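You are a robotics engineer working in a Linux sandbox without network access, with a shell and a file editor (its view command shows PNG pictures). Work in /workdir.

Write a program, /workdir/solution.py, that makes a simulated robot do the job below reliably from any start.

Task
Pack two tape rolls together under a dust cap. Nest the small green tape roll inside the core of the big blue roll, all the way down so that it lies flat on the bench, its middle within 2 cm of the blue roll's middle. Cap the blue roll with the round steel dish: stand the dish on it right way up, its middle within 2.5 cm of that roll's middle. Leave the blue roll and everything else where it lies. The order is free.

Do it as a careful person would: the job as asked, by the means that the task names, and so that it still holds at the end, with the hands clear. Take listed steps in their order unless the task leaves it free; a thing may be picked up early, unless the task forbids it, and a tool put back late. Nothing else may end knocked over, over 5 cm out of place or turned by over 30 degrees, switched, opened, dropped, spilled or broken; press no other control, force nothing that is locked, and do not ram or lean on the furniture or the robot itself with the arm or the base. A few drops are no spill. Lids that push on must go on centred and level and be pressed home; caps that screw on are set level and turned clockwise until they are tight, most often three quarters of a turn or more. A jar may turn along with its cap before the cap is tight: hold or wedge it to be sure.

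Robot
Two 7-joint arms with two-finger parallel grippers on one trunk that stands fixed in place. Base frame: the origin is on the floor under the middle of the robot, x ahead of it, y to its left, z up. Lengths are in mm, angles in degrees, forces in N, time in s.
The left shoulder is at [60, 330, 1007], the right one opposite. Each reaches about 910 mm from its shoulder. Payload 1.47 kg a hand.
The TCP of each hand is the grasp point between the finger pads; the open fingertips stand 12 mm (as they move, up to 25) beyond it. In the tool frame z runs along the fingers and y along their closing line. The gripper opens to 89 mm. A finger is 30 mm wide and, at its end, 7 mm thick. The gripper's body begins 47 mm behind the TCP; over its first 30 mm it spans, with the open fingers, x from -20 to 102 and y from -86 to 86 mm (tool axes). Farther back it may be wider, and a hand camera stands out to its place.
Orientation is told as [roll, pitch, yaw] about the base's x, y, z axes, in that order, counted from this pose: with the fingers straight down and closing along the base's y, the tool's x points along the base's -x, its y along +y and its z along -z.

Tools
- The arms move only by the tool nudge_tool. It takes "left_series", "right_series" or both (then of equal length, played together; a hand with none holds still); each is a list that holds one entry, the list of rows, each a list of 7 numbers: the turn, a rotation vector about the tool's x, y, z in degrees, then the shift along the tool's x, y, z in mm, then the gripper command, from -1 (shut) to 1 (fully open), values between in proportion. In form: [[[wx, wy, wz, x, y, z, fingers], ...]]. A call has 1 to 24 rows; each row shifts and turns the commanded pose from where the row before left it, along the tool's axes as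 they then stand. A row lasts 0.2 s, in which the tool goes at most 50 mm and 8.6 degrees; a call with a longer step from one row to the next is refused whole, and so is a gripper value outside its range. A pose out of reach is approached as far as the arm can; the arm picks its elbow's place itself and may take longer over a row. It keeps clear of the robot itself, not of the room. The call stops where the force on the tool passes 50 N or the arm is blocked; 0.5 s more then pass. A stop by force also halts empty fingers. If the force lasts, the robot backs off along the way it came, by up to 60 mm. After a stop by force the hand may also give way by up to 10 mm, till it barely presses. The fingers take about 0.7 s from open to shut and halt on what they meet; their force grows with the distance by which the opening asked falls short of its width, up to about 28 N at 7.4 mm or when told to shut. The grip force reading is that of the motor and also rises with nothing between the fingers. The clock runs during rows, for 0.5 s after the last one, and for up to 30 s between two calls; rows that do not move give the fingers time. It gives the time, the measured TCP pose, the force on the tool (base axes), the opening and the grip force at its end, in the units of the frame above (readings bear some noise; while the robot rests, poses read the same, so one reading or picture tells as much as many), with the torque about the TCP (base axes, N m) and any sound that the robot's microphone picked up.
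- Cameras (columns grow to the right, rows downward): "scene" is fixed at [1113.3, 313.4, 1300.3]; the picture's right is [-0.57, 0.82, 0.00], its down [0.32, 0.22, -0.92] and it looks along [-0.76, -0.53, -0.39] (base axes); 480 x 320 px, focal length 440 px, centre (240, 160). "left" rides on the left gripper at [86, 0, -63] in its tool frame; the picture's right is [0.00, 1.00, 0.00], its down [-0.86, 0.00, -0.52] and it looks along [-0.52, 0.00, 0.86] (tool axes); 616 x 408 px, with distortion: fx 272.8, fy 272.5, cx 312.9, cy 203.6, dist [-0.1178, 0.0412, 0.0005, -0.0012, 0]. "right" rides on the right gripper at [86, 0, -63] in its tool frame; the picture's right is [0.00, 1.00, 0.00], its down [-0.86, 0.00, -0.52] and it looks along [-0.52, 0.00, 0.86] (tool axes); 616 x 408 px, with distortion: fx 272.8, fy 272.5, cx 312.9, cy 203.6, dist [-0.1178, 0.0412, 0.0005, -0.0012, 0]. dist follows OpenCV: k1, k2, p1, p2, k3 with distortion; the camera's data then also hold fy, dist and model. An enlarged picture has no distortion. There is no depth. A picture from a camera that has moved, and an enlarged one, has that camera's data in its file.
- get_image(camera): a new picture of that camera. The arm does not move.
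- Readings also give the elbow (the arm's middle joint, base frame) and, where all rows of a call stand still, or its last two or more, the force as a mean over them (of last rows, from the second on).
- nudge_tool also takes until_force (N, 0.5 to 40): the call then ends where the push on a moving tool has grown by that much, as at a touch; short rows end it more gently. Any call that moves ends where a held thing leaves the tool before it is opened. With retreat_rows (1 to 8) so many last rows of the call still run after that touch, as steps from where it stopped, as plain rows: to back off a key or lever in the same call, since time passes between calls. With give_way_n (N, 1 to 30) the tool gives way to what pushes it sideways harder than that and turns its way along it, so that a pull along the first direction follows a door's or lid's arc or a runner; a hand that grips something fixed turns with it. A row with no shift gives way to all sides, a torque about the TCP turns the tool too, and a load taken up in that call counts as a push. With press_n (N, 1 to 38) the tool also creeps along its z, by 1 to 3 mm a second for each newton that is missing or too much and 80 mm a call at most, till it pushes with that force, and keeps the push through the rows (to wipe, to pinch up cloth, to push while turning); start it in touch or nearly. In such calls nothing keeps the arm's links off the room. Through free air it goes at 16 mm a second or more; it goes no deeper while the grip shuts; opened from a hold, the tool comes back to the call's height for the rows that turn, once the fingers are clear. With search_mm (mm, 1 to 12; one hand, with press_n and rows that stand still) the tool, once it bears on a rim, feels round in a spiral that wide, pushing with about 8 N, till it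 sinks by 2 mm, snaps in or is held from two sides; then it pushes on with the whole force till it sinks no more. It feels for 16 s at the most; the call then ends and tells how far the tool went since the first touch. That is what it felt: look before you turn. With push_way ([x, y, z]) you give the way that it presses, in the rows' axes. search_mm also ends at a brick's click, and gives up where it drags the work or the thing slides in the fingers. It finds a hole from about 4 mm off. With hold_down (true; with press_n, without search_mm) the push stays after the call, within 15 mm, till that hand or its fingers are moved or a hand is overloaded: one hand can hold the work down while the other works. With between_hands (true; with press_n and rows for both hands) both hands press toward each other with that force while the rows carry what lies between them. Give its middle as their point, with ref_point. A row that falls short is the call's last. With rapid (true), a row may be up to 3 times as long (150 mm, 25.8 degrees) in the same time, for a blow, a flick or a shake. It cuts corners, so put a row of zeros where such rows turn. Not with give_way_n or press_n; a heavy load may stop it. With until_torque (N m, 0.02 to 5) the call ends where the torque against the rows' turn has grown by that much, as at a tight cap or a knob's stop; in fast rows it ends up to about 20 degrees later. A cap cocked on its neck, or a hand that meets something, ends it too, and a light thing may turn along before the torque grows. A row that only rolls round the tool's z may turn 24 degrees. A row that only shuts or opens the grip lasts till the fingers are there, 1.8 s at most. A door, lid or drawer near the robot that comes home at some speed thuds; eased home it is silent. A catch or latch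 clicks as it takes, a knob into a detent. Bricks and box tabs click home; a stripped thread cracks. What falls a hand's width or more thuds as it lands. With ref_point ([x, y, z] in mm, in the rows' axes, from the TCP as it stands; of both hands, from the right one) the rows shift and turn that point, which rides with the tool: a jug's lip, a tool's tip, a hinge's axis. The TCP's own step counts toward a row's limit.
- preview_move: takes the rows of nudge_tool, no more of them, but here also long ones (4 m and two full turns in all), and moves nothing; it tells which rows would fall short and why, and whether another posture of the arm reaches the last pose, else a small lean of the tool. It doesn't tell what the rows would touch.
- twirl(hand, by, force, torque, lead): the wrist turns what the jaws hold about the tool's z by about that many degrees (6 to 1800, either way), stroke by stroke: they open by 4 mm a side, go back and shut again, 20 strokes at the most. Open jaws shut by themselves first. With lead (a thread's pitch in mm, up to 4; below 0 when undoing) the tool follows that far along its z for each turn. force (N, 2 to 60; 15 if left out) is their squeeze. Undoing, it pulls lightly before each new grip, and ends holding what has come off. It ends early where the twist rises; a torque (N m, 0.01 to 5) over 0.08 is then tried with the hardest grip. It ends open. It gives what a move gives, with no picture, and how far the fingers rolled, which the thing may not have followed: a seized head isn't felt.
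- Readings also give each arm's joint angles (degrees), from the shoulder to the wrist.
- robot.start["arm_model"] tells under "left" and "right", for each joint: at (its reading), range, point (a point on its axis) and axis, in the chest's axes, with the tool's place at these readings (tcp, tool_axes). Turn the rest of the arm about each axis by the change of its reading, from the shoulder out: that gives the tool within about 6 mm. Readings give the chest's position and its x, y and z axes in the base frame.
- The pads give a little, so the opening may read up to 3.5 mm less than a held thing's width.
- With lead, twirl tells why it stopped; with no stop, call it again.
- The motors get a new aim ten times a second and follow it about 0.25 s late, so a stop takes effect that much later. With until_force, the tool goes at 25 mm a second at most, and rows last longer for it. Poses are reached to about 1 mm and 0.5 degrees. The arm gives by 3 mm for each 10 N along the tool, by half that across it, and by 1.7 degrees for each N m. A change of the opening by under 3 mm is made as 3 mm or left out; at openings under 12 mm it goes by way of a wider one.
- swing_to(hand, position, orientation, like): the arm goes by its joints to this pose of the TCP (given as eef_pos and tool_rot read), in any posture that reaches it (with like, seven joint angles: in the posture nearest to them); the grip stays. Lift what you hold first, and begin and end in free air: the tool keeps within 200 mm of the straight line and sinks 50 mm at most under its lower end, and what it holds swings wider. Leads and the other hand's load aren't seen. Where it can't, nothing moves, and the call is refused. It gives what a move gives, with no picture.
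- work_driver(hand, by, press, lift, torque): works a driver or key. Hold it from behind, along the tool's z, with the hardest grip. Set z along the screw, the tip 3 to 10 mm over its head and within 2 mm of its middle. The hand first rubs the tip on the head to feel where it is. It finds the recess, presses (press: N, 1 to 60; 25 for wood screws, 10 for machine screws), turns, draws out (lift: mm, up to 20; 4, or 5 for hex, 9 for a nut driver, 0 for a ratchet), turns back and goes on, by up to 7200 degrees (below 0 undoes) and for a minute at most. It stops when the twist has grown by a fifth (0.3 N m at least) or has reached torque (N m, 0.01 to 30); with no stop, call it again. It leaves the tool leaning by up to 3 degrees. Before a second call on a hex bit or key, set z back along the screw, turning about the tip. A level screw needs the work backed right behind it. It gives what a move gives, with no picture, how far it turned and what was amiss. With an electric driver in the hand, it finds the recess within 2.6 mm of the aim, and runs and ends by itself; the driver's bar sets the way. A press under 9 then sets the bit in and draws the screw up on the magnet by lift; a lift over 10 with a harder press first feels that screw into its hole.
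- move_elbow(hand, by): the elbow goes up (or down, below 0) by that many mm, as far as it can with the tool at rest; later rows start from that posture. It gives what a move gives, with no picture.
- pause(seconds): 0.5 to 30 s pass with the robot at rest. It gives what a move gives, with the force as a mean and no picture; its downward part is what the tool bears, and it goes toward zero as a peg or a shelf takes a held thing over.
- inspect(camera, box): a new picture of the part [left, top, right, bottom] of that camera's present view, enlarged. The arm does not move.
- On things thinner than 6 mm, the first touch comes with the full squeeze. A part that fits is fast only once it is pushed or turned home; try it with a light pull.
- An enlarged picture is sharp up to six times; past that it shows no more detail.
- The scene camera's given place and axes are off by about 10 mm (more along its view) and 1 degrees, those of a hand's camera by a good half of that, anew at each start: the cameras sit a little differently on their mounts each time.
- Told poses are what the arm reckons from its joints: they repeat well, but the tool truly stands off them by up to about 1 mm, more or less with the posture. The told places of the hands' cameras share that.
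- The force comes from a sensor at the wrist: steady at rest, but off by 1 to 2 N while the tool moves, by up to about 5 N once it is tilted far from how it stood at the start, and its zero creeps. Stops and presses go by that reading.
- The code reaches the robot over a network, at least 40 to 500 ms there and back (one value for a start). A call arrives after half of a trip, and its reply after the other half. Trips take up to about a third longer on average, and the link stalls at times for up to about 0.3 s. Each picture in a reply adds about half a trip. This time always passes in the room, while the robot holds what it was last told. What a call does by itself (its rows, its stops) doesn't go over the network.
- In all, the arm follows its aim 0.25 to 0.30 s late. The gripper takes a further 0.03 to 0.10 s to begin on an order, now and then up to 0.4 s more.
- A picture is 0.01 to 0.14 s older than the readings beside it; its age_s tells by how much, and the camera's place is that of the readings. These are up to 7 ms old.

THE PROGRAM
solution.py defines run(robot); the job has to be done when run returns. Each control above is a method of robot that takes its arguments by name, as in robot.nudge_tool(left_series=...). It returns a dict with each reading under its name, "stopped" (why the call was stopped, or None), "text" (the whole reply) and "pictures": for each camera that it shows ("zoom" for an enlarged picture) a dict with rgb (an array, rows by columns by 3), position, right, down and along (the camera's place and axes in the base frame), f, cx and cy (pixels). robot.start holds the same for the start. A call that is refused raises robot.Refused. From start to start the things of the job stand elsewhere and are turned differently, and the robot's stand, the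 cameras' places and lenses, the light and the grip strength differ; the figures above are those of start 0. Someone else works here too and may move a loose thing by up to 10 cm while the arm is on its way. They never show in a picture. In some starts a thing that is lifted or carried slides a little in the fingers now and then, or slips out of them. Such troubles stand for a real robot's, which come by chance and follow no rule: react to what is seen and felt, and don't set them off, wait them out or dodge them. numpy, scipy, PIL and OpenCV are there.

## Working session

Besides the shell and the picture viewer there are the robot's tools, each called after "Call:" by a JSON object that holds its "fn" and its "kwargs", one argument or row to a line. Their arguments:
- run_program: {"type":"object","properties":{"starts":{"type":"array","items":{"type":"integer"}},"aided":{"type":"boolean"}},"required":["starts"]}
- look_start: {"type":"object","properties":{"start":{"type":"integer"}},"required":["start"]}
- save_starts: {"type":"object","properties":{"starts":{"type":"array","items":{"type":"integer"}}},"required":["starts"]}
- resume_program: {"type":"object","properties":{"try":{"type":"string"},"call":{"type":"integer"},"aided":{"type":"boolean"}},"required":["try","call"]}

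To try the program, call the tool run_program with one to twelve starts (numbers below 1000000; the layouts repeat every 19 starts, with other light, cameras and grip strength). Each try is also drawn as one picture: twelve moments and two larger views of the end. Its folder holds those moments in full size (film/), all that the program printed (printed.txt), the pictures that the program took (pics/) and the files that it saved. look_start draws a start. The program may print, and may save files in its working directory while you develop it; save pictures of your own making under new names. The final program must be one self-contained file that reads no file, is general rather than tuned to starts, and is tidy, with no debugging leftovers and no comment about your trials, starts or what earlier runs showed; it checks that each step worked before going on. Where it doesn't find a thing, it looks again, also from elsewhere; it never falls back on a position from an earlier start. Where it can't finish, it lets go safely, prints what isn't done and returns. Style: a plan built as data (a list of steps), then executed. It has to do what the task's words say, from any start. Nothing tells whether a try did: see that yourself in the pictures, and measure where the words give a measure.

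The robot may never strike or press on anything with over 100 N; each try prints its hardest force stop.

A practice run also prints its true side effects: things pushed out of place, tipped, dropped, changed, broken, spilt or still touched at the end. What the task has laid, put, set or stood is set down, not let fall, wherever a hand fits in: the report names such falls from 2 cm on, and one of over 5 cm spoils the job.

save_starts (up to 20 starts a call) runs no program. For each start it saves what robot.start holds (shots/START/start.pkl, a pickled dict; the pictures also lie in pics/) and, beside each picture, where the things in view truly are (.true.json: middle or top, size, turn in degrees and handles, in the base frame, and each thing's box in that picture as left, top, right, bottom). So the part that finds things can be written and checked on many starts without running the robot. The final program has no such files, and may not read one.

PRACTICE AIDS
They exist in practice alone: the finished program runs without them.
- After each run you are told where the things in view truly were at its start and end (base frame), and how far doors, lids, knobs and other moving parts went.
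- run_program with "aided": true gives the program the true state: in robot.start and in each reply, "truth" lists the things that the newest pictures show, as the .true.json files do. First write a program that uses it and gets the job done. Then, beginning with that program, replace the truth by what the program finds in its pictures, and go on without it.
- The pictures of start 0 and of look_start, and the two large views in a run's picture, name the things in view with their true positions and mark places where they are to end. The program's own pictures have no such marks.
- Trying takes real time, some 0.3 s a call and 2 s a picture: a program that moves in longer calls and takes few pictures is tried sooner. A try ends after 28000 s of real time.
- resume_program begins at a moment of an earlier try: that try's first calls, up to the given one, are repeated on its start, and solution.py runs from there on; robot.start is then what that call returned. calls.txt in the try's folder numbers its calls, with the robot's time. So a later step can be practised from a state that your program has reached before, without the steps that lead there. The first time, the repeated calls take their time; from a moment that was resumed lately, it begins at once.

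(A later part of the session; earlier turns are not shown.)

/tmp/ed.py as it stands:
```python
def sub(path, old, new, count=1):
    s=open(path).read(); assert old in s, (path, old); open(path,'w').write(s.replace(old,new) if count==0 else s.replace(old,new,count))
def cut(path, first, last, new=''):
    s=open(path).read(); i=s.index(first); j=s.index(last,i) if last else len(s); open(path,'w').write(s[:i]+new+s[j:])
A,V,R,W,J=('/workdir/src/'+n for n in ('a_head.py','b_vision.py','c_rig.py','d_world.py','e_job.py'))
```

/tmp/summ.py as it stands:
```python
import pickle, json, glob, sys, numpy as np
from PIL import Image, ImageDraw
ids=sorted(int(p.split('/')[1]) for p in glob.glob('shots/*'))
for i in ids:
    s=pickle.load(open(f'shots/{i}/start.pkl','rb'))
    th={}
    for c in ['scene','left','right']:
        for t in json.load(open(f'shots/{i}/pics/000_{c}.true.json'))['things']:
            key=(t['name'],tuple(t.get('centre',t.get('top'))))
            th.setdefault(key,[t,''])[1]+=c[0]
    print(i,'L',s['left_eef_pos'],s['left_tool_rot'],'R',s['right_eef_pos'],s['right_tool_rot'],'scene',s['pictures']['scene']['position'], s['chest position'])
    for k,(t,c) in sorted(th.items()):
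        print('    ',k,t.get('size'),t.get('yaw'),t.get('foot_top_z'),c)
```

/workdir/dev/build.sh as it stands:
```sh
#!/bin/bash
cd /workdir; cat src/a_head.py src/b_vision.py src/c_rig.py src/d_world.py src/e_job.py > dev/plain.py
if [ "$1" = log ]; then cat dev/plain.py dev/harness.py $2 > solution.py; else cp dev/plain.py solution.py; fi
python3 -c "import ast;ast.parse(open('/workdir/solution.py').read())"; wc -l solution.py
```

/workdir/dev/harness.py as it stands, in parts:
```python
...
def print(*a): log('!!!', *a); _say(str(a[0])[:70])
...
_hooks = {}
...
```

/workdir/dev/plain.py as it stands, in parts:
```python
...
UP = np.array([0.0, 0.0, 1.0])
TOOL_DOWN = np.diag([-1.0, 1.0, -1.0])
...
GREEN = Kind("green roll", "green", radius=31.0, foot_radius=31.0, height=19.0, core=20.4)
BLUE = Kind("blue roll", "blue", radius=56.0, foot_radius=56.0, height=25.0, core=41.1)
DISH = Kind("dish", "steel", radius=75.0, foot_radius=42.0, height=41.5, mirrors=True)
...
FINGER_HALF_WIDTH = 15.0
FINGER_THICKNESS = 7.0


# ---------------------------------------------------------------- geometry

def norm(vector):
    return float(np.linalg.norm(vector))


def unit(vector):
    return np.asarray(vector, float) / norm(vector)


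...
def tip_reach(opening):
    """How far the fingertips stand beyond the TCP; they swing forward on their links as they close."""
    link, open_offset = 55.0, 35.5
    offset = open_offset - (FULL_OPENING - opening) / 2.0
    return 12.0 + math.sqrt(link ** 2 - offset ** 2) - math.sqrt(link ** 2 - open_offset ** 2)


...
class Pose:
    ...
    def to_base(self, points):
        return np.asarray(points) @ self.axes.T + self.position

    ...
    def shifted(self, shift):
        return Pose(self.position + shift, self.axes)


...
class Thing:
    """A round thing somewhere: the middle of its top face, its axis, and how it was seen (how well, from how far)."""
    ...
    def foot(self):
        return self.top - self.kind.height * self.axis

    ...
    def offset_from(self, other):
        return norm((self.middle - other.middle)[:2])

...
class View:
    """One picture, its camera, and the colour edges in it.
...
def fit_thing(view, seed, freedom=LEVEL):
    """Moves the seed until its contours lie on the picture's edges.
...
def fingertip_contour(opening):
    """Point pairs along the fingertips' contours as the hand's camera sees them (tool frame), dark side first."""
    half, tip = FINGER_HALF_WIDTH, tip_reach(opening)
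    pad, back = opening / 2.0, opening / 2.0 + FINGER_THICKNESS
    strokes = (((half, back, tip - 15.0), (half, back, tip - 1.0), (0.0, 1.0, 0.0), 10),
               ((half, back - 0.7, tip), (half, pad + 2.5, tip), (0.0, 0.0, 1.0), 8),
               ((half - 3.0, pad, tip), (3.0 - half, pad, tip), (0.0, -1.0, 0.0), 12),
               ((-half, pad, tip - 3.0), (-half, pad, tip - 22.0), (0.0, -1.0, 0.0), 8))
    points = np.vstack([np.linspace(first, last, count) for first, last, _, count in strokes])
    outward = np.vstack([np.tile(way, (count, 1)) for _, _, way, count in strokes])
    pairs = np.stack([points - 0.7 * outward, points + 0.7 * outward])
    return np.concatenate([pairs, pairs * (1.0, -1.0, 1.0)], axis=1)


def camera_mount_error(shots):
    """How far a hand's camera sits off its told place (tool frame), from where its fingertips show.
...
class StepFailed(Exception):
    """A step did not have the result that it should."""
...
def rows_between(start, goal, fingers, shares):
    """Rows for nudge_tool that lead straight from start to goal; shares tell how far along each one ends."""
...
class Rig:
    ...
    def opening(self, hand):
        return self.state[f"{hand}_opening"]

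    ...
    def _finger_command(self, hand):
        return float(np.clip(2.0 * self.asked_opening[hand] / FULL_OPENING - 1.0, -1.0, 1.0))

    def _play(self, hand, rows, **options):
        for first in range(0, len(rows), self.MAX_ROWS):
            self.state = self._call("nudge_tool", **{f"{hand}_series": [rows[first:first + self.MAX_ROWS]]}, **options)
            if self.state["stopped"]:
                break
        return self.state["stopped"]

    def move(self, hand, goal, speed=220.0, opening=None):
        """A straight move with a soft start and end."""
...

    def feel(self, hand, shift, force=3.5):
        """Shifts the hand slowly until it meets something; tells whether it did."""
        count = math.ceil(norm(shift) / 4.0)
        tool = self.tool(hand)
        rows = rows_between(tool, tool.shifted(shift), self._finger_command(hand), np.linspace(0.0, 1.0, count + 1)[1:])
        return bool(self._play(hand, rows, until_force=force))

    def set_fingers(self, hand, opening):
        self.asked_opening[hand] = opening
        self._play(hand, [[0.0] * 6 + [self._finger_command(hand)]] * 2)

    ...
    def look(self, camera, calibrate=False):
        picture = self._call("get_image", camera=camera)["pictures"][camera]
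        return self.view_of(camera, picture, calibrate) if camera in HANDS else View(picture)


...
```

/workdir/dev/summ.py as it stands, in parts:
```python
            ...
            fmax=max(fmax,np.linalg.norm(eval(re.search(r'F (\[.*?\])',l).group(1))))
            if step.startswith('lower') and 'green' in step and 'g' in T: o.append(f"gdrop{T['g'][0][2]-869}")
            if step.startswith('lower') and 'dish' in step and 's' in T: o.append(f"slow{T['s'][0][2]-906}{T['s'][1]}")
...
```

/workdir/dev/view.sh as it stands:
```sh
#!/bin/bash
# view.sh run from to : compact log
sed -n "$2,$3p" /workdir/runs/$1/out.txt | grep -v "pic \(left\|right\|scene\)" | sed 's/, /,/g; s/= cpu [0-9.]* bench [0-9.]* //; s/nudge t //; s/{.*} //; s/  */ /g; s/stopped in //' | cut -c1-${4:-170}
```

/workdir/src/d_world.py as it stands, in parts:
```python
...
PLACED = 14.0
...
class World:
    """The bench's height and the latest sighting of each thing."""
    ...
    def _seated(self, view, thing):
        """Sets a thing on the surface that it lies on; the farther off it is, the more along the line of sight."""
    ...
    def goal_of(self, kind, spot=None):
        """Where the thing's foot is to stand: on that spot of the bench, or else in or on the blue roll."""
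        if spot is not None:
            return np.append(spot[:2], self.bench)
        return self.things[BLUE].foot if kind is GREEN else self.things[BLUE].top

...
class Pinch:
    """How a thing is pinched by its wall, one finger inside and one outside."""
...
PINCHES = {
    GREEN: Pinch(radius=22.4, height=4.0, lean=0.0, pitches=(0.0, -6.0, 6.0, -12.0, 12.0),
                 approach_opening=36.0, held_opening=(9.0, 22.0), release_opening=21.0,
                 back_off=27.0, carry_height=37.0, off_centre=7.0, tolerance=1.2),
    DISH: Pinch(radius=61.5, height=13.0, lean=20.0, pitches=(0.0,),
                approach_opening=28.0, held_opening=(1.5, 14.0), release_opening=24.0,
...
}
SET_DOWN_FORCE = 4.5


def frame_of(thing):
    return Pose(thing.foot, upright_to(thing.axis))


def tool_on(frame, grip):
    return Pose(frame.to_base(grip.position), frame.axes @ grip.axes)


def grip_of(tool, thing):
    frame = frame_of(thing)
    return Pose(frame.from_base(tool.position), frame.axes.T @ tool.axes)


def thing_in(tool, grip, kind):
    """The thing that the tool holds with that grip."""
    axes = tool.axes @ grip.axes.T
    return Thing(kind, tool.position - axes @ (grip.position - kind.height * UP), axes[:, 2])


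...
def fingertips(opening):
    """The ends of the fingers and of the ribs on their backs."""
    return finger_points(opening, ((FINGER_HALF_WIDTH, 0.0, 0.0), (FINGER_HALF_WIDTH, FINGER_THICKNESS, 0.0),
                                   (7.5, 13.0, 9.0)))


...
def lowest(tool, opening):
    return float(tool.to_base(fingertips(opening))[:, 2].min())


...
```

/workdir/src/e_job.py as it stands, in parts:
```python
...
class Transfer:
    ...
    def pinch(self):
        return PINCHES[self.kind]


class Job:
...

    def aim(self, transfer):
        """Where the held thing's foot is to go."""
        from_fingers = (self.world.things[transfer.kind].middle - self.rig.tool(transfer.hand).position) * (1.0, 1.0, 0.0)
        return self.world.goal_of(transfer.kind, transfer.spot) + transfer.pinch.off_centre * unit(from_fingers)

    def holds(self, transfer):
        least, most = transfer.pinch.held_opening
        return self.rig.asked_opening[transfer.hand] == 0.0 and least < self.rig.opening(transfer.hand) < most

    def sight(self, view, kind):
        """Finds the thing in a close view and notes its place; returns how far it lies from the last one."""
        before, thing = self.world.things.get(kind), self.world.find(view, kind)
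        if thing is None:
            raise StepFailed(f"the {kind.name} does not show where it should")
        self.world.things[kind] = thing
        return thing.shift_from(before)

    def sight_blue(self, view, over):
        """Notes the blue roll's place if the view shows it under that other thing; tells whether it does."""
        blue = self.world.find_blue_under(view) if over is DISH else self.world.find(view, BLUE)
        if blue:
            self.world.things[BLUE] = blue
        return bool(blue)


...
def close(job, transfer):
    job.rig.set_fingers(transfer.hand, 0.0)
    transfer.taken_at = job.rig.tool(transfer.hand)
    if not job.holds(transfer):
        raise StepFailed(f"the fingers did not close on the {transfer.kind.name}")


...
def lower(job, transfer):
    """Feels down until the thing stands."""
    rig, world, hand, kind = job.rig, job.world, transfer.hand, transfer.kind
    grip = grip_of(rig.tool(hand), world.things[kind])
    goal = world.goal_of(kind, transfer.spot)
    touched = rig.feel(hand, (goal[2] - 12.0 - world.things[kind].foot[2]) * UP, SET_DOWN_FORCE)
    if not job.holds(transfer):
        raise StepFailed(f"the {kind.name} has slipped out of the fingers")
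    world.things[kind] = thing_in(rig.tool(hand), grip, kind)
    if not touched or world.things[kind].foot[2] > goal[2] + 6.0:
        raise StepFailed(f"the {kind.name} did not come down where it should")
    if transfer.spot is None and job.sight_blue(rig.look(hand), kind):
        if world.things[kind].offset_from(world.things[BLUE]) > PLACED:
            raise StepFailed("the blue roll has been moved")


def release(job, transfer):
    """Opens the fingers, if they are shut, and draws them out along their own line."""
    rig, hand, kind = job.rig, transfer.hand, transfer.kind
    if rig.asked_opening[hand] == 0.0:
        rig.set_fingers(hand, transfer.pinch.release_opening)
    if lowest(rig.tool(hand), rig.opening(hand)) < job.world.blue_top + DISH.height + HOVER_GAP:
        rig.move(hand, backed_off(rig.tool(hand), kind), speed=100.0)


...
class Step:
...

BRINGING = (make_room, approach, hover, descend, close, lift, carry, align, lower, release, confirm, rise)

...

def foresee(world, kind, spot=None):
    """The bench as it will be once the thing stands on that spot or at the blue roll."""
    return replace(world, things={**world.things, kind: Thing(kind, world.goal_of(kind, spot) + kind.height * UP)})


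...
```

View /tmp/g.png

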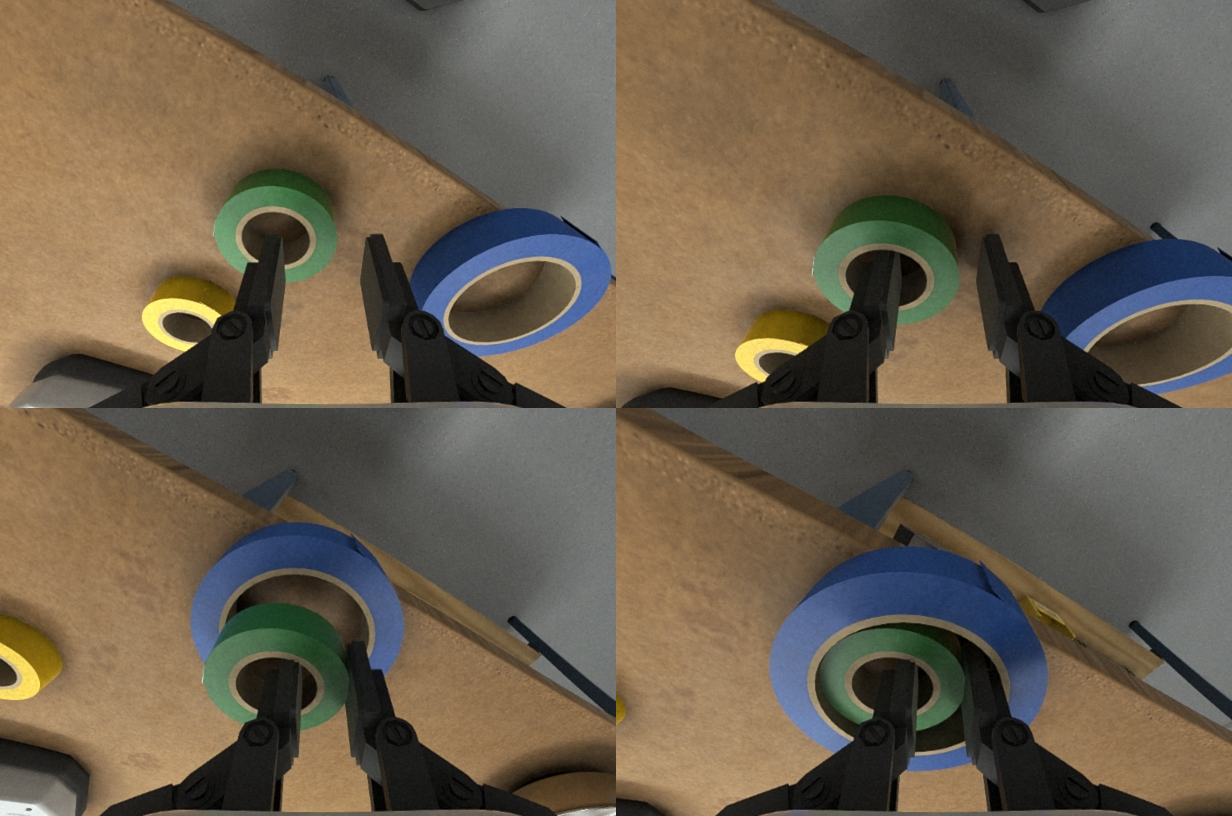

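```bash
cd /workdir; cat dev/lib.py; cat > dev/t4.py <<'EOF'
# calibration bias check
exec(open('/workdir/dev/lib.py').read())
import glob,re
def tool(st,h): return Pose(np.array(st[h+'_eef_pos']),Rotation.from_euler('xyz',st[h+'_tool_rot'],degrees=True).as_matrix()@TOOL_DOWN)
runs=[d for d in sorted(glob.glob('/workdir/runs/0*_start*')) if d.split('/')[-1][:3] in sys.argv[1].split(',')]
R={}
for d in runs:
    P=pickle.load(open(d+'/pics.pkl','rb')); cal={'left':[],'right':[]}; me={}; w=World(); done=set()
    tb=re.findall(r'> descend \w+ green roll.*?bench (\S+)',open(d+'/out.txt').read(),re.S); tb=float(tb[-1]) if tb else 860.3
    for n,step,rep,last,tr in P:
        h,p=list(rep['pictures'].items())[0]
        if h=='scene' or 'green roll' not in tr: continue
        t=tool(last,h)
        if step in('survey','approach') and len(cal[h])<3: cal[h].append((View(p),t,last[h+'_opening'])); me.pop(h,None)
        g=np.array(tr['green roll']['centre'],float)
        if step in('approach','hover','descend') and norm((t.position-g)[:2])<30 and step not in done and g[2]==869:
            done.add(step)
            if h not in me: me[h]=camera_mount_error(cal[h])
            v=View(p,t.axes@me[h]); g[2]=tb+9.5
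            f=fit_thing(v,Thing(GREEN,g+9.5*UP))
            if f.support<.6: continue
            w.bench=tb; s=w._seated(v,f); fw=-t.axes[:,0]
            R.setdefault(step,[]).append(((f.middle-g)@fw,(f.middle-g)[2],(s.middle-g)@fw))
for k,v in R.items(): v=np.array(v); print(k,len(v),'raw fwd, z, seated fwd: mean',v.mean(0).round(2),'sd',v.std(0).round(2))
EOF
time python3 dev/t4.py 007,008,010,011,015
```

```text
import pickle, json, sys, time, glob, re
exec(''.join(open(f'/workdir/src/{n}.py').read() for n in ('a_head','b_vision','c_rig','d_world','e_job')))
np.set_printoptions(suppress=True,precision=1,linewidth=200)
KINDS={k.name:k for k in (GREEN,BLUE,DISH)}
def toolpose(r,h): return Pose(np.array(r[h+'_eef_pos']),Rotation.from_euler('xyz',r[h+'_tool_rot'],degrees=True).as_matrix()@TOOL_DOWN)
def shots(run):
    """yields n, step, camera, view, truth, tool, opening"""
    cal={h:[] for h in HANDS}; err={h:np.zeros(3) for h in HANDS}
    for n,step,rep,last,tr in pickle.load(open(run+'/pics.pkl','rb')):
        h,pic=list(rep['pictures'].items())[0]
        T={KINDS[k]:(np.array(t['centre'])+(0,0,.5*(k!='dish')),t['tilt']) for k,t in tr.items()}
        if h=='scene': yield n,step,h,(lambda pic=pic:View(pic)),T,None,None; continue
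        tool=toolpose(last,h)
        if step in('survey','approach') and len(cal[h])<3: cal[h].append((View(pic),tool,last[h+'_opening'])); err[h]=camera_mount_error(cal[h])
        def mk(pic=pic,d=tool.axes@err[h]):
            v=View(pic,d); v.rgb=pic['rgb']; return v
        yield n,step,h,mk,T,tool,last[h+'_opening']
def draw(v,colour,things,scale=2):
    im=cv2.resize(v.rgb,None,fx=scale,fy=scale).copy()
    for p in v.to_pixels(v.edges(colour)[0]): cv2.circle(im,tuple(((p+.5)*scale).astype(int)),1,(255,0,0),-1)
    for t,c in zip(things,((0,255,0),(255,255,0),(0,255,255))):
        for r,d in ((t.kind.radius,0),(t.kind.radius,t.kind.height*bool(t.kind.core)),(t.kind.core or t.kind.radius,0)):
            cv2.polylines(im,[((v.to_pixels(v.project(t.ring(r,d)))+.5)*scale).astype(np.int32)],True,c,1)
    return im
approach 26 raw fwd, z, seated fwd: mean [ 0.5 -0.8  0.2] sd [1.2 0.5 1.2]
hover 26 raw fwd, z, seated fwd: mean [ 0.5 -1.8 -0.7] sd [0.6 0.4 0.7]
descend 26 raw fwd, z, seated fwd: mean [ 0.4 -1.9 -0.9] sd [0.5 0.4 0.6]
real	0m17.985s
user	0m16.378s
sys	0m1.357s
```

```bash
cd /workdir; python3 - <<'EOF'
exec(open('/tmp/ed.py').read())
sub(V,'''    half, tip = FINGER_HALF_WIDTH, tip_reach(opening)
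''','''    rounded_off = 1.3
    half, tip = FINGER_HALF_WIDTH, tip_reach(opening) - rounded_off
''')
EOF
python3 dev/t4.py 007,008,010,011,015
```

```text
approach 26 raw fwd, z, seated fwd: mean [0.6 0.5 0.7] sd [1.2 0.5 1.2]
hover 26 raw fwd, z, seated fwd: mean [ 0.5 -0.5  0.1] sd [0.6 0.4 0.7]
descend 26 raw fwd, z, seated fwd: mean [ 0.4 -0.6  0. ] sd [0.5 0.4 0.6]
```

```bash
cd /workdir; python3 - <<'EOF'
exec(open('/tmp/ed.py').read())
cut(R,'    def feel(','    def set_fingers','''    def feel(self, hand, *shifts, force=3.5):
        """Shifts the hand slowly, by one shift after another, until it meets something; tells whether it did."""
        tool, rows = self.tool(hand), []
        for shift in shifts:
            shares = np.linspace(0.0, 1.0, math.ceil(norm(shift) / 4.0) + 1)[1:]
            rows += rows_between(tool, tool.shifted(shift), self._finger_command(hand), shares)
        return bool(self._play(hand, rows, until_force=force))

''')
cut(W,'    GREEN: Pinch(','    DISH: Pinch(','''    GREEN: Pinch(radius=20.5, height=7.0, lean=0.0, pitches=(0.0, -6.0, 6.0, -12.0, 12.0),
                 approach_opening=34.0, held_opening=(15.0, 24.0), release_opening=26.5,
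                 back_off=27.0, carry_height=37.0, off_centre=4.8, tolerance=1.3),
''')
sub(W,'SET_DOWN_FORCE = 4.5\n','''SET_DOWN_FORCE = 4.5
# The rib on the outer finger only fits into the blue core with the green roll against the core's far wall.
# So the roll moves over by this much, between these heights of its foot.
TUCK, TUCK_HEIGHTS = 2.7, (21.0, 12.0)
''')
cut(J,'    def aim(','    def holds','''    def inward(self, transfer):
        """The level direction from the fingers to the middle of the thing that they hold."""
        return unit((self.world.things[transfer.kind].middle - self.rig.tool(transfer.hand).position) * (1.0, 1.0, 0.0))

    def aim(self, transfer):
        return self.world.goal_of(transfer.kind, transfer.spot) + transfer.pinch.off_centre * self.inward(transfer)

''')
sub(J,'''    touched = rig.feel(hand, (goal[2] - 12.0 - world.things[kind].foot[2]) * UP, SET_DOWN_FORCE)
''','''    heights, sideways = [world.things[kind].foot[2] - goal[2], -12.0], [0.0]
    if kind is GREEN and transfer.spot is None:
        heights[1:1], sideways = TUCK_HEIGHTS, [0.0, TUCK, 0.0]
    shifts = np.outer(np.diff(heights), UP) + np.outer(sideways, job.inward(transfer))
    touched = rig.feel(hand, *shifts, force=SET_DOWN_FORCE)
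''')
sub(J,'* UP, SET_DOWN_FORCE)','* UP, force=SET_DOWN_FORCE)')
EOF
dev/build.sh log
cat > dev/wall.py <<'EOF'
import sys,re,glob,numpy as np
for d in sorted(glob.glob(f'/workdir/runs/{sys.argv[1]}_start*'),key=lambda s:int(s.split('start')[-1])):
    step='';o=[];b0=None
    for l in open(d+'/out.txt'):
        if l.startswith('>'): step=l[2:].strip()
        elif l.startswith('!!!'): o.append('!'+l[13:50].strip())
        elif ' F [' in l and 'green' in step and step.split()[0] in('hover','close','lower','release'):
            T={k:(np.array(eval('['+v+']')),t) for k,v,t in re.findall(r' ([sbg])\[([-\d,]+)\](/\d+)?',l)}
            if 'g' not in T or 'b' not in T: continue
            g,b=T['g'][0],T['b'][0]; b0=b if b0 is None else b0; op=re.search(r' o (\S+)',l).group(1); s=step.split()[0]
            if s=='hover': g0=g
            elif s=='close': o.append(f'C{norm(g-g0):.0f}/o{op}' if 0 else f'C{np.linalg.norm((g-g0)[:2]):.0f}/o{op}')
            else: o.append(f"{s[0].upper()}z{g[2]-869}{T['g'][1]},off{np.linalg.norm((g-b)[:2]):.0f},b{np.linalg.norm(b-b0):.0f}")
    print(d.split('start')[-1].rjust(4),' '.join(o))
EOF
```

```text
1302 solution.py
```

Call:
{"fn": "run_program", "kwargs": {
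  "starts": [28,29,30,31],
  "aided": true
}}

```text
start 28: the program ran to its end; ended at 236 s after 174 calls; force stops 0; side effects: masking tape was pushed out of place; insulating tape is still touched; masking tape is still touched; picture: runs/016_start28/film.png
truly, at the start (base frame, mm): insulating tape middle [666.0, 177.0, 869.0], turned -11.0 degrees; bench front top [570.0, 225.0, 860.0], turned -90.0 degrees; parts dish middle [625.0, 463.0, 881.0], turned -84.0 degrees; masking tape middle [525.0, 291.0, 872.0], turned -90.0 degrees; insulating tape middle [610.0, -79.0, 869.0], turned -90.0 degrees; transmitter switch middle [779.0, -45.0, 905.0], turned to -12.0 degrees (shut -12.0, open 12.0)
truly, at the end (base frame, mm): insulating tape middle [366.0, 489.0, 1106.0], turned -2.0 degrees; bench front top [570.0, 225.0, 860.0], turned -90.0 degrees; parts dish middle [625.0, 463.0, 881.0], turned -84.0 degrees; masking tape middle [372.0, 486.0, 1109.0], turned -80.0 degrees; vice jaw middle [449.0, -830.0, 930.0], slid to 0.0 (shut 0.0, open 80.0); vice screw bar middle [375.0, -830.0, 906.0], turned to 0.0 degrees (shut 0.0, open -200.0)
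truly, parts that move: transmitter switch turns from -12 (shut) to 12 (open) degrees: -12 at the start, -12 to -12 on the way, -12 at the end; flap lever turns from -25 (shut) to 25 (open) degrees: -25 at the start, -25 to -25 on the way, -25 at the end; vice jaw slides from 0 (shut) to 80 (open) mm: 0 at the start, 0 to 0 on the way, 0 at the end; vice screw bar turns from 0 (shut) to -200 (open) degrees: 0 at the start, 0 to 0 on the way, 0 at the end; aileron trim knob turns from -90 (shut) to 90 (open) degrees: -0 at the start, -0 to -0 on the way, -0 at the end; aileron stick turns from 0 (shut) to 25 (open) degrees: 0 at the start, 0 to 0 on the way, 0 at the end; servo horn turns from -62 (shut) to 62 (open) degrees: 20 at the start, 20 to 20 on the way, 20 at the end; bench scale tare button slides from 0 (shut) to 2 (open) mm: -0 at the start, -0 to -0 on the way, -0 at the end
Setback: the green roll does not lie as it should.
Setback: not found: blue roll, green roll.
Setback: not found: blue roll, green roll.
Setback: not found: blue roll, green roll.
Setback: not found: blue roll, green roll.
Setback: not found: blue roll, green roll.
Setback: not found: blue roll, green roll.
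Setback: not found: blue roll, green roll.
Not done: the green roll is not nested in the blue roll.
Not done: the dish does not cap the blue roll.

start 29: the program ran to its end; ended at 78 s after 58 calls; force stops 0; side effects: none; picture: runs/016_start29/film.png
truly, at the start (base frame, mm): insulating tape middle [561.0, -147.0, 869.0], turned -90.0 degrees; bench front top [520.0, 175.0, 860.0], turned -90.0 degrees; parts dish middle [536.0, 78.0, 881.0], turned 129.0 degrees; masking tape middle [430.0, -104.0, 872.0], turned -90.0 degrees; insulating tape middle [560.0, -332.0, 869.0], turned -90.0 degrees; aileron trim knob middle [732.0, -205.0, 910.0], turned to -0.0 degrees (shut -90.0, open 90.0); servo horn middle [719.0, -362.0, 901.0], turned to 20.0 degrees (shut -62.0, open 62.0); black test servo middle [715.0, -350.0, 879.0], turned -90.0 degrees; transmitter switch middle [729.0, -95.0, 905.0], turned to -12.0 degrees (shut -12.0, open 12.0); aileron stick middle [792.0, -196.0, 925.0], turned to 0.0 degrees (shut 0.0, open 25.0); test servo lead middle [714.0, -432.0, 861.0]; radio transmitter middle [786.0, -150.0, 885.0], turned -90.0 degrees; flap lever middle [779.0, -104.0, 922.0], turned to -25.0 degrees (shut -25.0, open 25.0)
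truly, at the end (base frame, mm): parts dish middle [432.0, -101.0, 906.0], turned 111.0 degrees; masking tape middle [433.0, -102.0, 872.0], turned -89.0 degrees; insulating tape middle [560.0, -332.0, 869.0], turned -90.0 degrees; bench scale tare button middle [689.0, -620.0, 879.0], slid to -0.0 (shut 0.0, open 2.0); servo horn middle [719.0, -362.0, 901.0], turned to 20.0 degrees (shut -62.0, open 62.0); test servo lead middle [714.0, -432.0, 861.0]; black test servo middle [715.0, -350.0, 879.0], turned -90.0 degrees; vice jaw middle [399.0, -880.0, 930.0], slid to 0.0 (shut 0.0, open 80.0)
truly, parts that move: aileron trim knob turns from -90 (shut) to 90 (open) degrees: -0 at the start, -0 to -0 on the way, -0 at the end; servo horn turns from -62 (shut) to 62 (open) degrees: 20 at the start, 20 to 20 on the way, 20 at the end; transmitter switch turns from -12 (shut) to 12 (open) degrees: -12 at the start, -12 to -12 on the way, -12 at the end; aileron stick turns from 0 (shut) to 25 (open) degrees: 0 at the start, 0 to 0 on the way, 0 at the end; flap lever turns from -25 (shut) to 25 (open) degrees: -25 at the start, -25 to -25 on the way, -25 at the end; tester switch turns from -12 (shut) to 12 (open) degrees: -12 at the start, -12 to -12 on the way, -12 at the end; tester knob turns from -120 (shut) to 120 (open) degrees: -0 at the start, -0 to -0 on the way, -0 at the end; vice jaw slides from 0 (shut) to 80 (open) mm: 0 at the start, 0 to 0 on the way, 0 at the end
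Setback: the green roll has been moved.

start 30: the program ran to its end; ended at 91 s after 59 calls; force stops 0; side effects: none; picture: runs/016_start30/film.png
truly, at the start (base frame, mm): insulating tape middle [481.0, -154.0, 869.0], turned -17.0 degrees; bench front top [570.0, 125.0, 860.0], turned -90.0 degrees; parts dish middle [505.0, 75.0, 881.0], turned 93.0 degrees; masking tape middle [651.0, 48.0, 872.0], turned -90.0 degrees; insulating tape middle [610.0, -278.0, 869.0], turned -90.0 degrees; battery plug middle [766.0, 326.0, 894.0], turned -90.0 degrees; flight battery middle [766.0, 362.0, 876.0], turned -90.0 degrees; black battery lead middle [798.0, 216.0, 871.0]
truly, at the end (base frame, mm): bench front top [570.0, 125.0, 860.0], turned -90.0 degrees; parts dish middle [650.0, 50.0, 906.0], turned 92.0 degrees; masking tape middle [650.0, 50.0, 872.0], turned -90.0 degrees; insulating tape middle [610.0, -278.0, 869.0], turned -90.0 degrees
truly, parts that move: transmitter switch turns from -12 (shut) to 12 (open) degrees: -12 at the start, -12 to -12 on the way, -12 at the end; aileron trim knob turns from -90 (shut) to 90 (open) degrees: -0 at the start, -0 to -0 on the way, -0 at the end; flap lever turns from -25 (shut) to 25 (open) degrees: -25 at the start, -25 to -25 on the way, -25 at the end; aileron stick turns from 0 (shut) to 25 (open) degrees: 0 at the start, 0 to 0 on the way, 0 at the end; servo horn turns from -62 (shut) to 62 (open) degrees: 20 at the start, 20 to 20 on the way, 20 at the end; tester switch turns from -12 (shut) to 12 (open) degrees: -12 at the start, -12 to -12 on the way, -12 at the end; tester knob turns from -120 (shut) to 120 (open) degrees: -0 at the start, -0 to -0 on the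 way, -0 at the end
Setback: the green roll has been moved.

start 31: the program ran to its end; ended at 75 s after 48 calls; force stops 0; side effects: none; picture: runs/016_start31/film.png
truly, at the start (base frame, mm): insulating tape middle [472.0, -135.0, 869.0], turned 98.0 degrees; bench front top [520.0, 125.0, 860.0], turned -90.0 degrees; parts dish middle [484.0, 383.0, 881.0], turned 25.0 degrees; masking tape middle [434.0, -14.0, 872.0], turned -90.0 degrees; insulating tape middle [560.0, -164.0, 869.0], turned -90.0 degrees; transmitter switch middle [729.0, -145.0, 905.0], turned to -12.0 degrees (shut -12.0, open 12.0); aileron trim knob middle [732.0, -255.0, 910.0], turned to -0.0 degrees (shut -90.0, open 90.0)
truly, at the end (base frame, mm): bench front top [520.0, 125.0, 860.0], turned -90.0 degrees; parts dish middle [432.0, -15.0, 906.0], turned 24.0 degrees; masking tape middle [435.0, -16.0, 872.0], turned -90.0 degrees; servo horn middle [719.0, -412.0, 901.0], turned to 20.0 degrees (shut -62.0, open 62.0); black test servo middle [715.0, -400.0, 879.0], turned -90.0 degrees; test servo lead middle [714.0, -482.0, 861.0]; battery plug middle [716.0, 326.0, 894.0], turned -90.0 degrees; flight battery middle [716.0, 362.0, 876.0], turned -90.0 degrees; bench scale tare button middle [689.0, -670.0, 879.0], slid to -0.0 (shut 0.0, open 2.0); insulating tape middle [560.0, -164.0, 869.0], turned -90.0 degrees
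truly, parts that move: transmitter switch turns from -12 (shut) to 12 (open) degrees: -12 at the start, -12 to -12 on the way, -12 at the end; aileron trim knob turns from -90 (shut) to 90 (open) degrees: -0 at the start, -0 to -0 on the way, -0 at the end; flap lever turns from -25 (shut) to 25 (open) degrees: -25 at the start, -25 to -25 on the way, -25 at the end; servo horn turns from -62 (shut) to 62 (open) degrees: 20 at the start, 20 to 20 on the way, 20 at the end; bench scale tare button slides from 0 (shut) to 2 (open) mm: -0 at the start, -0 to -0 on the way, -0 at the end; aileron stick turns from 0 (shut) to 25 (open) degrees: 0 at the start, 0 to 0 on the way, 0 at the end; tester switch turns from -12 (shut) to 12 (open) degrees: -12 at the start, -12 to -12 on the way, -12 at the end
```

```bash
cd /workdir; python3 dev/wall.py 016;  dev/view.sh 016_start28 1 60 175 | sed -n 25,40p | sed 's/s\[625,463,881\]//; s/| s [^|]*|/|/'
```

```text
  28 C1/o20.9 Lz1,off6,b0 Rz0,off6,b3 Rz27/1,off7,b27 !the green roll does not lie as it sho !not found: blue roll, green roll. !not found: blue roll, green roll. !not found: blue roll, green roll. !not found: blue roll, green roll. !not found: blue roll, green roll. !not found: blue roll, green roll. !not found: blue roll, green roll. !the green roll is not nested in the !the dish does not cap the blue roll.
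  29 !the green roll has been moved. C0/o20.9 Lz1,off7,b0 Rz0,off9,b4 Rz0,off9,b4
  30 !the green roll has been moved. C2/o20.7 Lz1,off7,b1 Rz0,off7,b3 Rz0,off8,b3
  31 C0/o21.1 Lz1,off7,b0 Rz0,off7,b2 Rz0,off8,b2
 | b [ 0.3 -0.4 0.9] t0 s0.79 | g [ 0.2 1.1 -1.2] t0 s0.74
> align left green roll
 18 30.3 l [535.5,278.8,930.6] [0,0,45] F [-0.1,0.1,-0.4] o 20.9 21.0  b[525,291,872] g[521,293,908] 
 | b [0.1 0.4 0.9] t0 s0.64 | g [ 0.6 1.3 -0.2] t0 s0.78
> lower left green roll
 20 34.0 l [534.2,280.6,892.0] [0,0,45] F [0.0,0.0,0.5] o 20.9 20.9  b[525,291,872] g[520,295,870] ["row 14 (left hand): TOUCH; the commanded pose now lies on th
 | b [0.4 0.3 0.9] t0 s0.85 | g [ 0.3 1.1 -0.8] t0 s0.00
> release left green roll
 22 35.6 l [534.3,280.6,891.9] [0,0,45] F [0.2,0.0,0.1] o 25.9 0.1  b[527,289,872] g[522,293,869] 
 23 36.9 l [533.8,280.7,919.4] [0,0,45] F [-0.1,0.1,-1.3] o 25.9 0.1  b[527,289,899]/1 g[521,293,896]/1 
 | b [ -1.6 2.3 -26.1] t0 s0.85 | g [ -0.7 3.1 -26.8] t0 s0.00
> confirm left green roll
 | b [ 0.2 0.8 -0.7] t0 s0.85 | g [ 0.8 1.3 -1.1] t0 s0.67
!!! Setback: the green roll does not lie as it should.
> let_go
 26 43.4 l [533.7,280.6,945.8] [0,0,45] F [-0.1,-0.4,-1.5] o 25.9 0.0  b[527,289,926]/1 g[521,293,923]/1 
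```

```bash
cd /workdir; cat > dev/exp.py <<'EOF'

class Done(Exception): pass
def lower(job, t):
    rig = job.rig; top = rig.tool(t.hand); inward = job.inward(t)
    for off in (-4.0, -2.0, -1.0, 0.0, 1.0):
        rig.move(t.hand, top.shifted(off * inward), 60.0)
        rig.feel(t.hand, -42.0 * UP, force=3.0)
        g = job.rig.robot.truth
        _say(off, 'tips under the rim', round(job.world.blue_top - lowest(rig.tool(t.hand), rig.opening(t.hand)), 1), 'shift', round((rig.tool(t.hand).position - top.position) @ inward, 1))
        rig.move(t.hand, rig.tool(t.hand).shifted((top.position - rig.tool(t.hand).position) * UP), 60.0)
    raise Done
_hooks['lower'] = lower
_run2 = run
def run(robot):
    with suppress(Done): _run2(robot)
EOF
dev/build.sh log dev/exp.py
```

```text
1317 solution.py
```

Call:
{"fn": "run_program", "kwargs": {
  "starts": [28,25],
  "aided": true
}}

```text
start 28: the program ran to its end; ended at 54 s after 34 calls; force stops 0; side effects: insulating tape is still touched; picture: runs/017_start28/film.png
truly, at the start (base frame, mm): insulating tape middle [666.0, 177.0, 869.0], turned -11.0 degrees; bench front top [570.0, 225.0, 860.0], turned -90.0 degrees; parts dish middle [625.0, 463.0, 881.0], turned -84.0 degrees; masking tape middle [525.0, 291.0, 872.0], turned -90.0 degrees; insulating tape middle [610.0, -79.0, 869.0], turned -90.0 degrees; transmitter switch middle [779.0, -45.0, 905.0], turned to -12.0 degrees (shut -12.0, open 12.0)
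truly, at the end (base frame, mm): insulating tape middle [521.0, 294.0, 909.0], turned -13.0 degrees; bench front top [570.0, 225.0, 860.0], turned -90.0 degrees; parts dish middle [625.0, 463.0, 881.0], turned -84.0 degrees; masking tape middle [528.0, 290.0, 872.0], turned -90.0 degrees; black battery lead middle [798.0, 316.0, 871.0]; red battery lead middle [801.0, 323.0, 871.0]; battery plug middle [766.0, 426.0, 894.0], turned -90.0 degrees; flight controller middle [813.0, 312.0, 869.0], turned 46.0 degrees; blue tape wrap middle [819.0, 211.0, 863.0], turned -166.0 degrees; flight battery middle [766.0, 462.0, 876.0], turned -90.0 degrees; receiver plug middle [829.0, 266.0, 868.0], turned 46.0 degrees; black heat-shrink middle [853.0, 250.0, 904.0], turned -90.0 degrees; red supply lead middle [846.0, 214.0, 880.0]; black receiver wire middle [849.0, 318.0, 872.0]; white receiver wire middle [850.0, 320.0, 871.0]; orange receiver wire middle [851.0, 319.0, 873.0]
truly, parts that move: transmitter switch turns from -12 (shut) to 12 (open) degrees: -12 at the start, -12 to -12 on the way, -12 at the end; flap lever turns from -25 (shut) to 25 (open) degrees: -25 at the start, -25 to -25 on the way, -25 at the end
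-4.0 tips under the rim 0.1 shift -4.2
-2.0 tips under the rim 0.9 shift -1.4
-1.0 tips under the rim 7.9 shift -1.4
0.0 tips under the rim 8.0 shift -0.4
1.0 tips under the rim -5.8 shift 1.6

start 25: the program ran to its end; ended at 45 s after 34 calls; force stops 0; side effects: insulating tape is still touched; picture: runs/017_start25/film.png
truly, at the start (base frame, mm): insulating tape middle [559.0, -114.0, 869.0], turned 25.0 degrees; bench front top [620.0, 175.0, 860.0], turned -90.0 degrees; parts dish middle [593.0, 388.0, 881.0], turned -70.0 degrees; masking tape middle [531.0, 31.0, 872.0], turned -90.0 degrees; insulating tape middle [660.0, -133.0, 869.0], turned -90.0 degrees
truly, at the end (base frame, mm): insulating tape middle [533.0, 27.0, 909.0], turned 24.0 degrees; bench front top [620.0, 175.0, 860.0], turned -90.0 degrees; parts dish middle [593.0, 388.0, 881.0], turned -70.0 degrees; masking tape middle [530.0, 32.0, 872.0], turned -90.0 degrees; insulating tape middle [660.0, -133.0, 869.0], turned -90.0 degrees; transmitter switch middle [829.0, -95.0, 905.0], turned to -12.0 degrees (shut -12.0, open 12.0); flap lever middle [879.0, -104.0, 922.0], turned to -25.0 degrees (shut -25.0, open 25.0); black battery lead middle [848.0, 265.0, 871.0]; aileron trim knob middle [832.0, -205.0, 910.0], turned to -0.0 degrees (shut -90.0, open 90.0); radio transmitter middle [886.0, -150.0, 885.0], turned -90.0 degrees; red battery lead middle [851.0, 273.0, 871.0]; flight controller middle [863.0, 262.0, 869.0], turned 46.0 degrees; board power plug middle [930.0, 160.0, 889.0], turned -75.0 degrees; aileron stick middle [892.0, -196.0, 925.0], turned to 0.0 degrees (shut 0.0, open 25.0)
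truly, parts that move: transmitter switch turns from -12 (shut) to 12 (open) degrees: -12 at the start, -12 to -12 on the way, -12 at the end; aileron trim knob turns from -90 (shut) to 90 (open) degrees: -0 at the start, -0 to -0 on the way, -0 at the end; flap lever turns from -25 (shut) to 25 (open) degrees: -25 at the start, -25 to -25 on the way, -25 at the end; aileron stick turns from 0 (shut) to 25 (open) degrees: 0 at the start, 0 to 0 on the way, 0 at the end; servo horn turns from -62 (shut) to 62 (open) degrees: 20 at the start, 20 to 20 on the way, 20 at the end; tester switch turns from -12 (shut) to 12 (open) degrees: -12 at the start, -12 to -12 on the way, -12 at the end
-4.0 tips under the rim -0.0 shift -3.0
-2.0 tips under the rim 2.7 shift -2.1
-1.0 tips under the rim 7.7 shift -1.0
0.0 tips under the rim 7.8 shift -0.2
1.0 tips under the rim 8.3 shift 0.8
```

```bash
cd /workdir; for r in 007 008 009 010 011; do python3 dev/summ.py $r; done | grep -o "gdrop[-0-9]*" | sort | uniq -c | tr '\n' ' '; cat > /tmp/s.py <<'EOF'
import re,glob,numpy as np
for d in sorted(glob.glob('/workdir/runs/0*_start*/out.txt')):
    step='';seq=[]
    for l in open(d):
        if l.startswith('>'):
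            step=l[2:].strip()
            if step.startswith(('release','let_go')) and seq:
                if max(abs(s[0]-seq[0][0]) for s in seq)>2.5 or any(s[1] for s in seq): print(d.split('/')[-2],[(round(s[0]-seq[0][0]),s[1]) for s in seq])
                seq=[]
        elif ' F [' in l and 'green' in step and step.split()[0] in('close','lift','carry','align','lower'):
            m=re.search(r' g\[([-\d,]+)\](/\d+)?',l); z=float(re.search(r'[lr] \[.*?, .*?, (.*?)\]',l).group(1))
            if m and 'left the tool' not in l: seq.append((int(m.group(1).split(',')[2])-z,int((m.group(2) or '/0')[1:]) if int((m.group(2) or '/0')[1:])>1 else 0))
EOF
python3 /tmp/s.py
```

```text
      5 gdrop0       1 gdrop11       1 gdrop15       6 gdrop16       1 gdrop17       6 gdrop18       2 gdrop19       1 gdrop21       1 gdrop24       1 gdrop39       3 gdrop40       1 gdrop41 008_start13 [(0, 0), (-5, 2), (-5, 0), (-6, 0), (-6, 2), (-46, 0)]
008_start14 [(0, 0), (0, 0), (-1, 0), (-1, 0), (-1, 0), (-39, 0)]
008_start15 [(0, 0), (1, 0), (0, 0), (0, 0), (1, 0), (-39, 0)]
008_start16 [(0, 0), (1, 0), (0, 0), (1, 0), (1, 0), (-39, 0)]
008_start17 [(0, 0), (0, 0), (-1, 0), (0, 0), (0, 0), (-40, 0)]
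009_start12 [(0, 0), (-2, 0), (-3, 0), (-2, 0), (-2, 0), (-2, 0)]
010_start26 [(0, 0), (-34, 7)]
011_start20 [(0, 0), (-4, 0)]
011_start23 [(0, 0), (-1, 0), (-1, 0), (-7, 0), (-7, 0)]
016_start29 [(0, 0), (-1, 0), (-4, 0), (-5, 0), (-5, 0)]
```

```bash
cd /workdir; python3 - <<'EOF'
exec(open('/tmp/ed.py').read())
sub(A,'FINGER_THICKNESS = 7.0\n','''FINGER_THICKNESS = 7.0
# A rib runs along each finger's back; it begins this far behind the tip and makes the finger this thick.
RIB_START = 8.0
RIB_THICKNESS = 13.0
''')
cut(R,'    def feel(','    def set_fingers','''    def feel(self, hand, shift, force=3.5):
        """Shifts the hand slowly until it meets something; tells whether it did."""
        tool, shares = self.tool(hand), np.linspace(0.0, 1.0, math.ceil(norm(shift) / 4.0) + 1)[1:]
        rows = rows_between(tool, tool.shifted(shift), self._finger_command(hand), shares)
        return bool(self._play(hand, rows, until_force=force))

''')
cut(W,'# The rib on the outer finger only','\n\ndef frame_of')
sub(W,'radius=20.5, height=7.0','radius=20.5, height=8.0')
sub(W,'off_centre=4.8, tolerance=1.3','off_centre=5.0, tolerance=1.2')
sub(W,'(7.5, 13.0, 9.0)','(FINGER_HALF_WIDTH / 2.0, RIB_THICKNESS, RIB_START)')
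sub(J,'* UP, force=SET_DOWN_FORCE)','* UP, SET_DOWN_FORCE)')
cut(J,'def lower(','def release(','''def sink(job, transfer, way):
    """Feels down with the held thing; tells whether it met something, and how far its foot is from its goal."""
    rig, world, hand, kind = job.rig, job.world, transfer.hand, transfer.kind
    grip = grip_of(rig.tool(hand), world.things[kind])
    touched = rig.feel(hand, -way * UP, SET_DOWN_FORCE)
    job.check_hold(transfer)
    world.things[kind] = thing_in(rig.tool(hand), grip, kind)
    if transfer.spot is None and job.sight_blue(rig.look(hand), kind):
        if world.things[kind].offset_from(world.things[BLUE]) > PLACED:
            raise StepFailed("the blue roll has been moved")
    return touched, job.gap(transfer)


def lower(job, transfer):
    """Feels down until the thing stands."""
    touched, gap = sink(job, transfer, job.gap(transfer) + 12.0)
    if not touched or gap > 6.0:
        raise StepFailed(f"the {transfer.kind.name} did not come down where it should")


def insert(job, transfer):
    """Lowers the roll into the core as far as the outer finger fits: its rib would jam between the two rolls."""
    rig, hand = job.rig, transfer.hand
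    deepest = job.world.blue_top - RIB_START + 1.0
    _, gap = sink(job, transfer, lowest(rig.tool(hand), rig.opening(hand)) - deepest)
    if gap > 14.0:
        raise StepFailed("the green roll did not go into the core")


def tip_down(job, transfer):
    """Leans the hand about the end of that rib until the roll's far edge stands on the bench."""
    tool, opening, inward = job.rig.tool(transfer.hand), job.rig.opening(transfer.hand), job.inward(transfer)
    pivot = tool.to_base([0.0, 0.0, tip_reach(opening) - RIB_START]) - (opening / 2.0 + RIB_THICKNESS) * inward
    angle = max(job.gap(transfer), 0.0) / (2.0 * GREEN.radius + RIB_THICKNESS)
    lean = Rotation.from_rotvec(angle * np.cross(UP, inward)).as_matrix()
    job.rig.move(transfer.hand, tool_on(Pose(pivot, lean), tool.shifted(-pivot)), speed=20.0)
    job.check_hold(transfer)


''')
sub(J,'''    if not job.holds(transfer):
        raise StepFailed(f"the {kind.name} has slipped out of the fingers")
''','''    job.check_hold(transfer)
''')
sub(J,'''    def sight(self, view, kind):''','''    def check_hold(self, transfer):
        if not self.holds(transfer):
            raise StepFailed(f"the {transfer.kind.name} is not held")

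    def sight(self, view, kind):''')
sub(J,'''    if not job.holds(transfer):
        raise StepFailed(f"the fingers did not close on the {transfer.kind.name}")
''','''    job.check_hold(transfer)
''')
sub(J,'''    def holds(self, transfer):''','''    def gap(self, transfer):
        """How high the held thing hangs over its goal."""
        return self.world.things[transfer.kind].lowest - self.world.goal_of(transfer.kind, transfer.spot)[2]

    def holds(self, transfer):''')
cut(J,'BRINGING = ','def foresee','''BRINGING = (make_room, approach, hover, descend, close, lift, carry, align)
NESTING = (insert, tip_down)
STANDING = (lower,)
LEAVING = (release, confirm, rise)


def steps_of(transfer):
    setting_down = NESTING if transfer.kind is GREEN and transfer.spot is None else STANDING
    return [Step(action, transfer) for action in BRINGING + setting_down + LEAVING]


''')
EOF
sed -i "s/('hover','close','lower','release')/('hover','close','insert','tip_down','release')/" dev/wall.py
sed -i "s/step.startswith('lower') and 'green'/step.startswith('tip_down') and 'green'/" dev/summ.py
dev/build.sh log
```

```text
1329 solution.py
```

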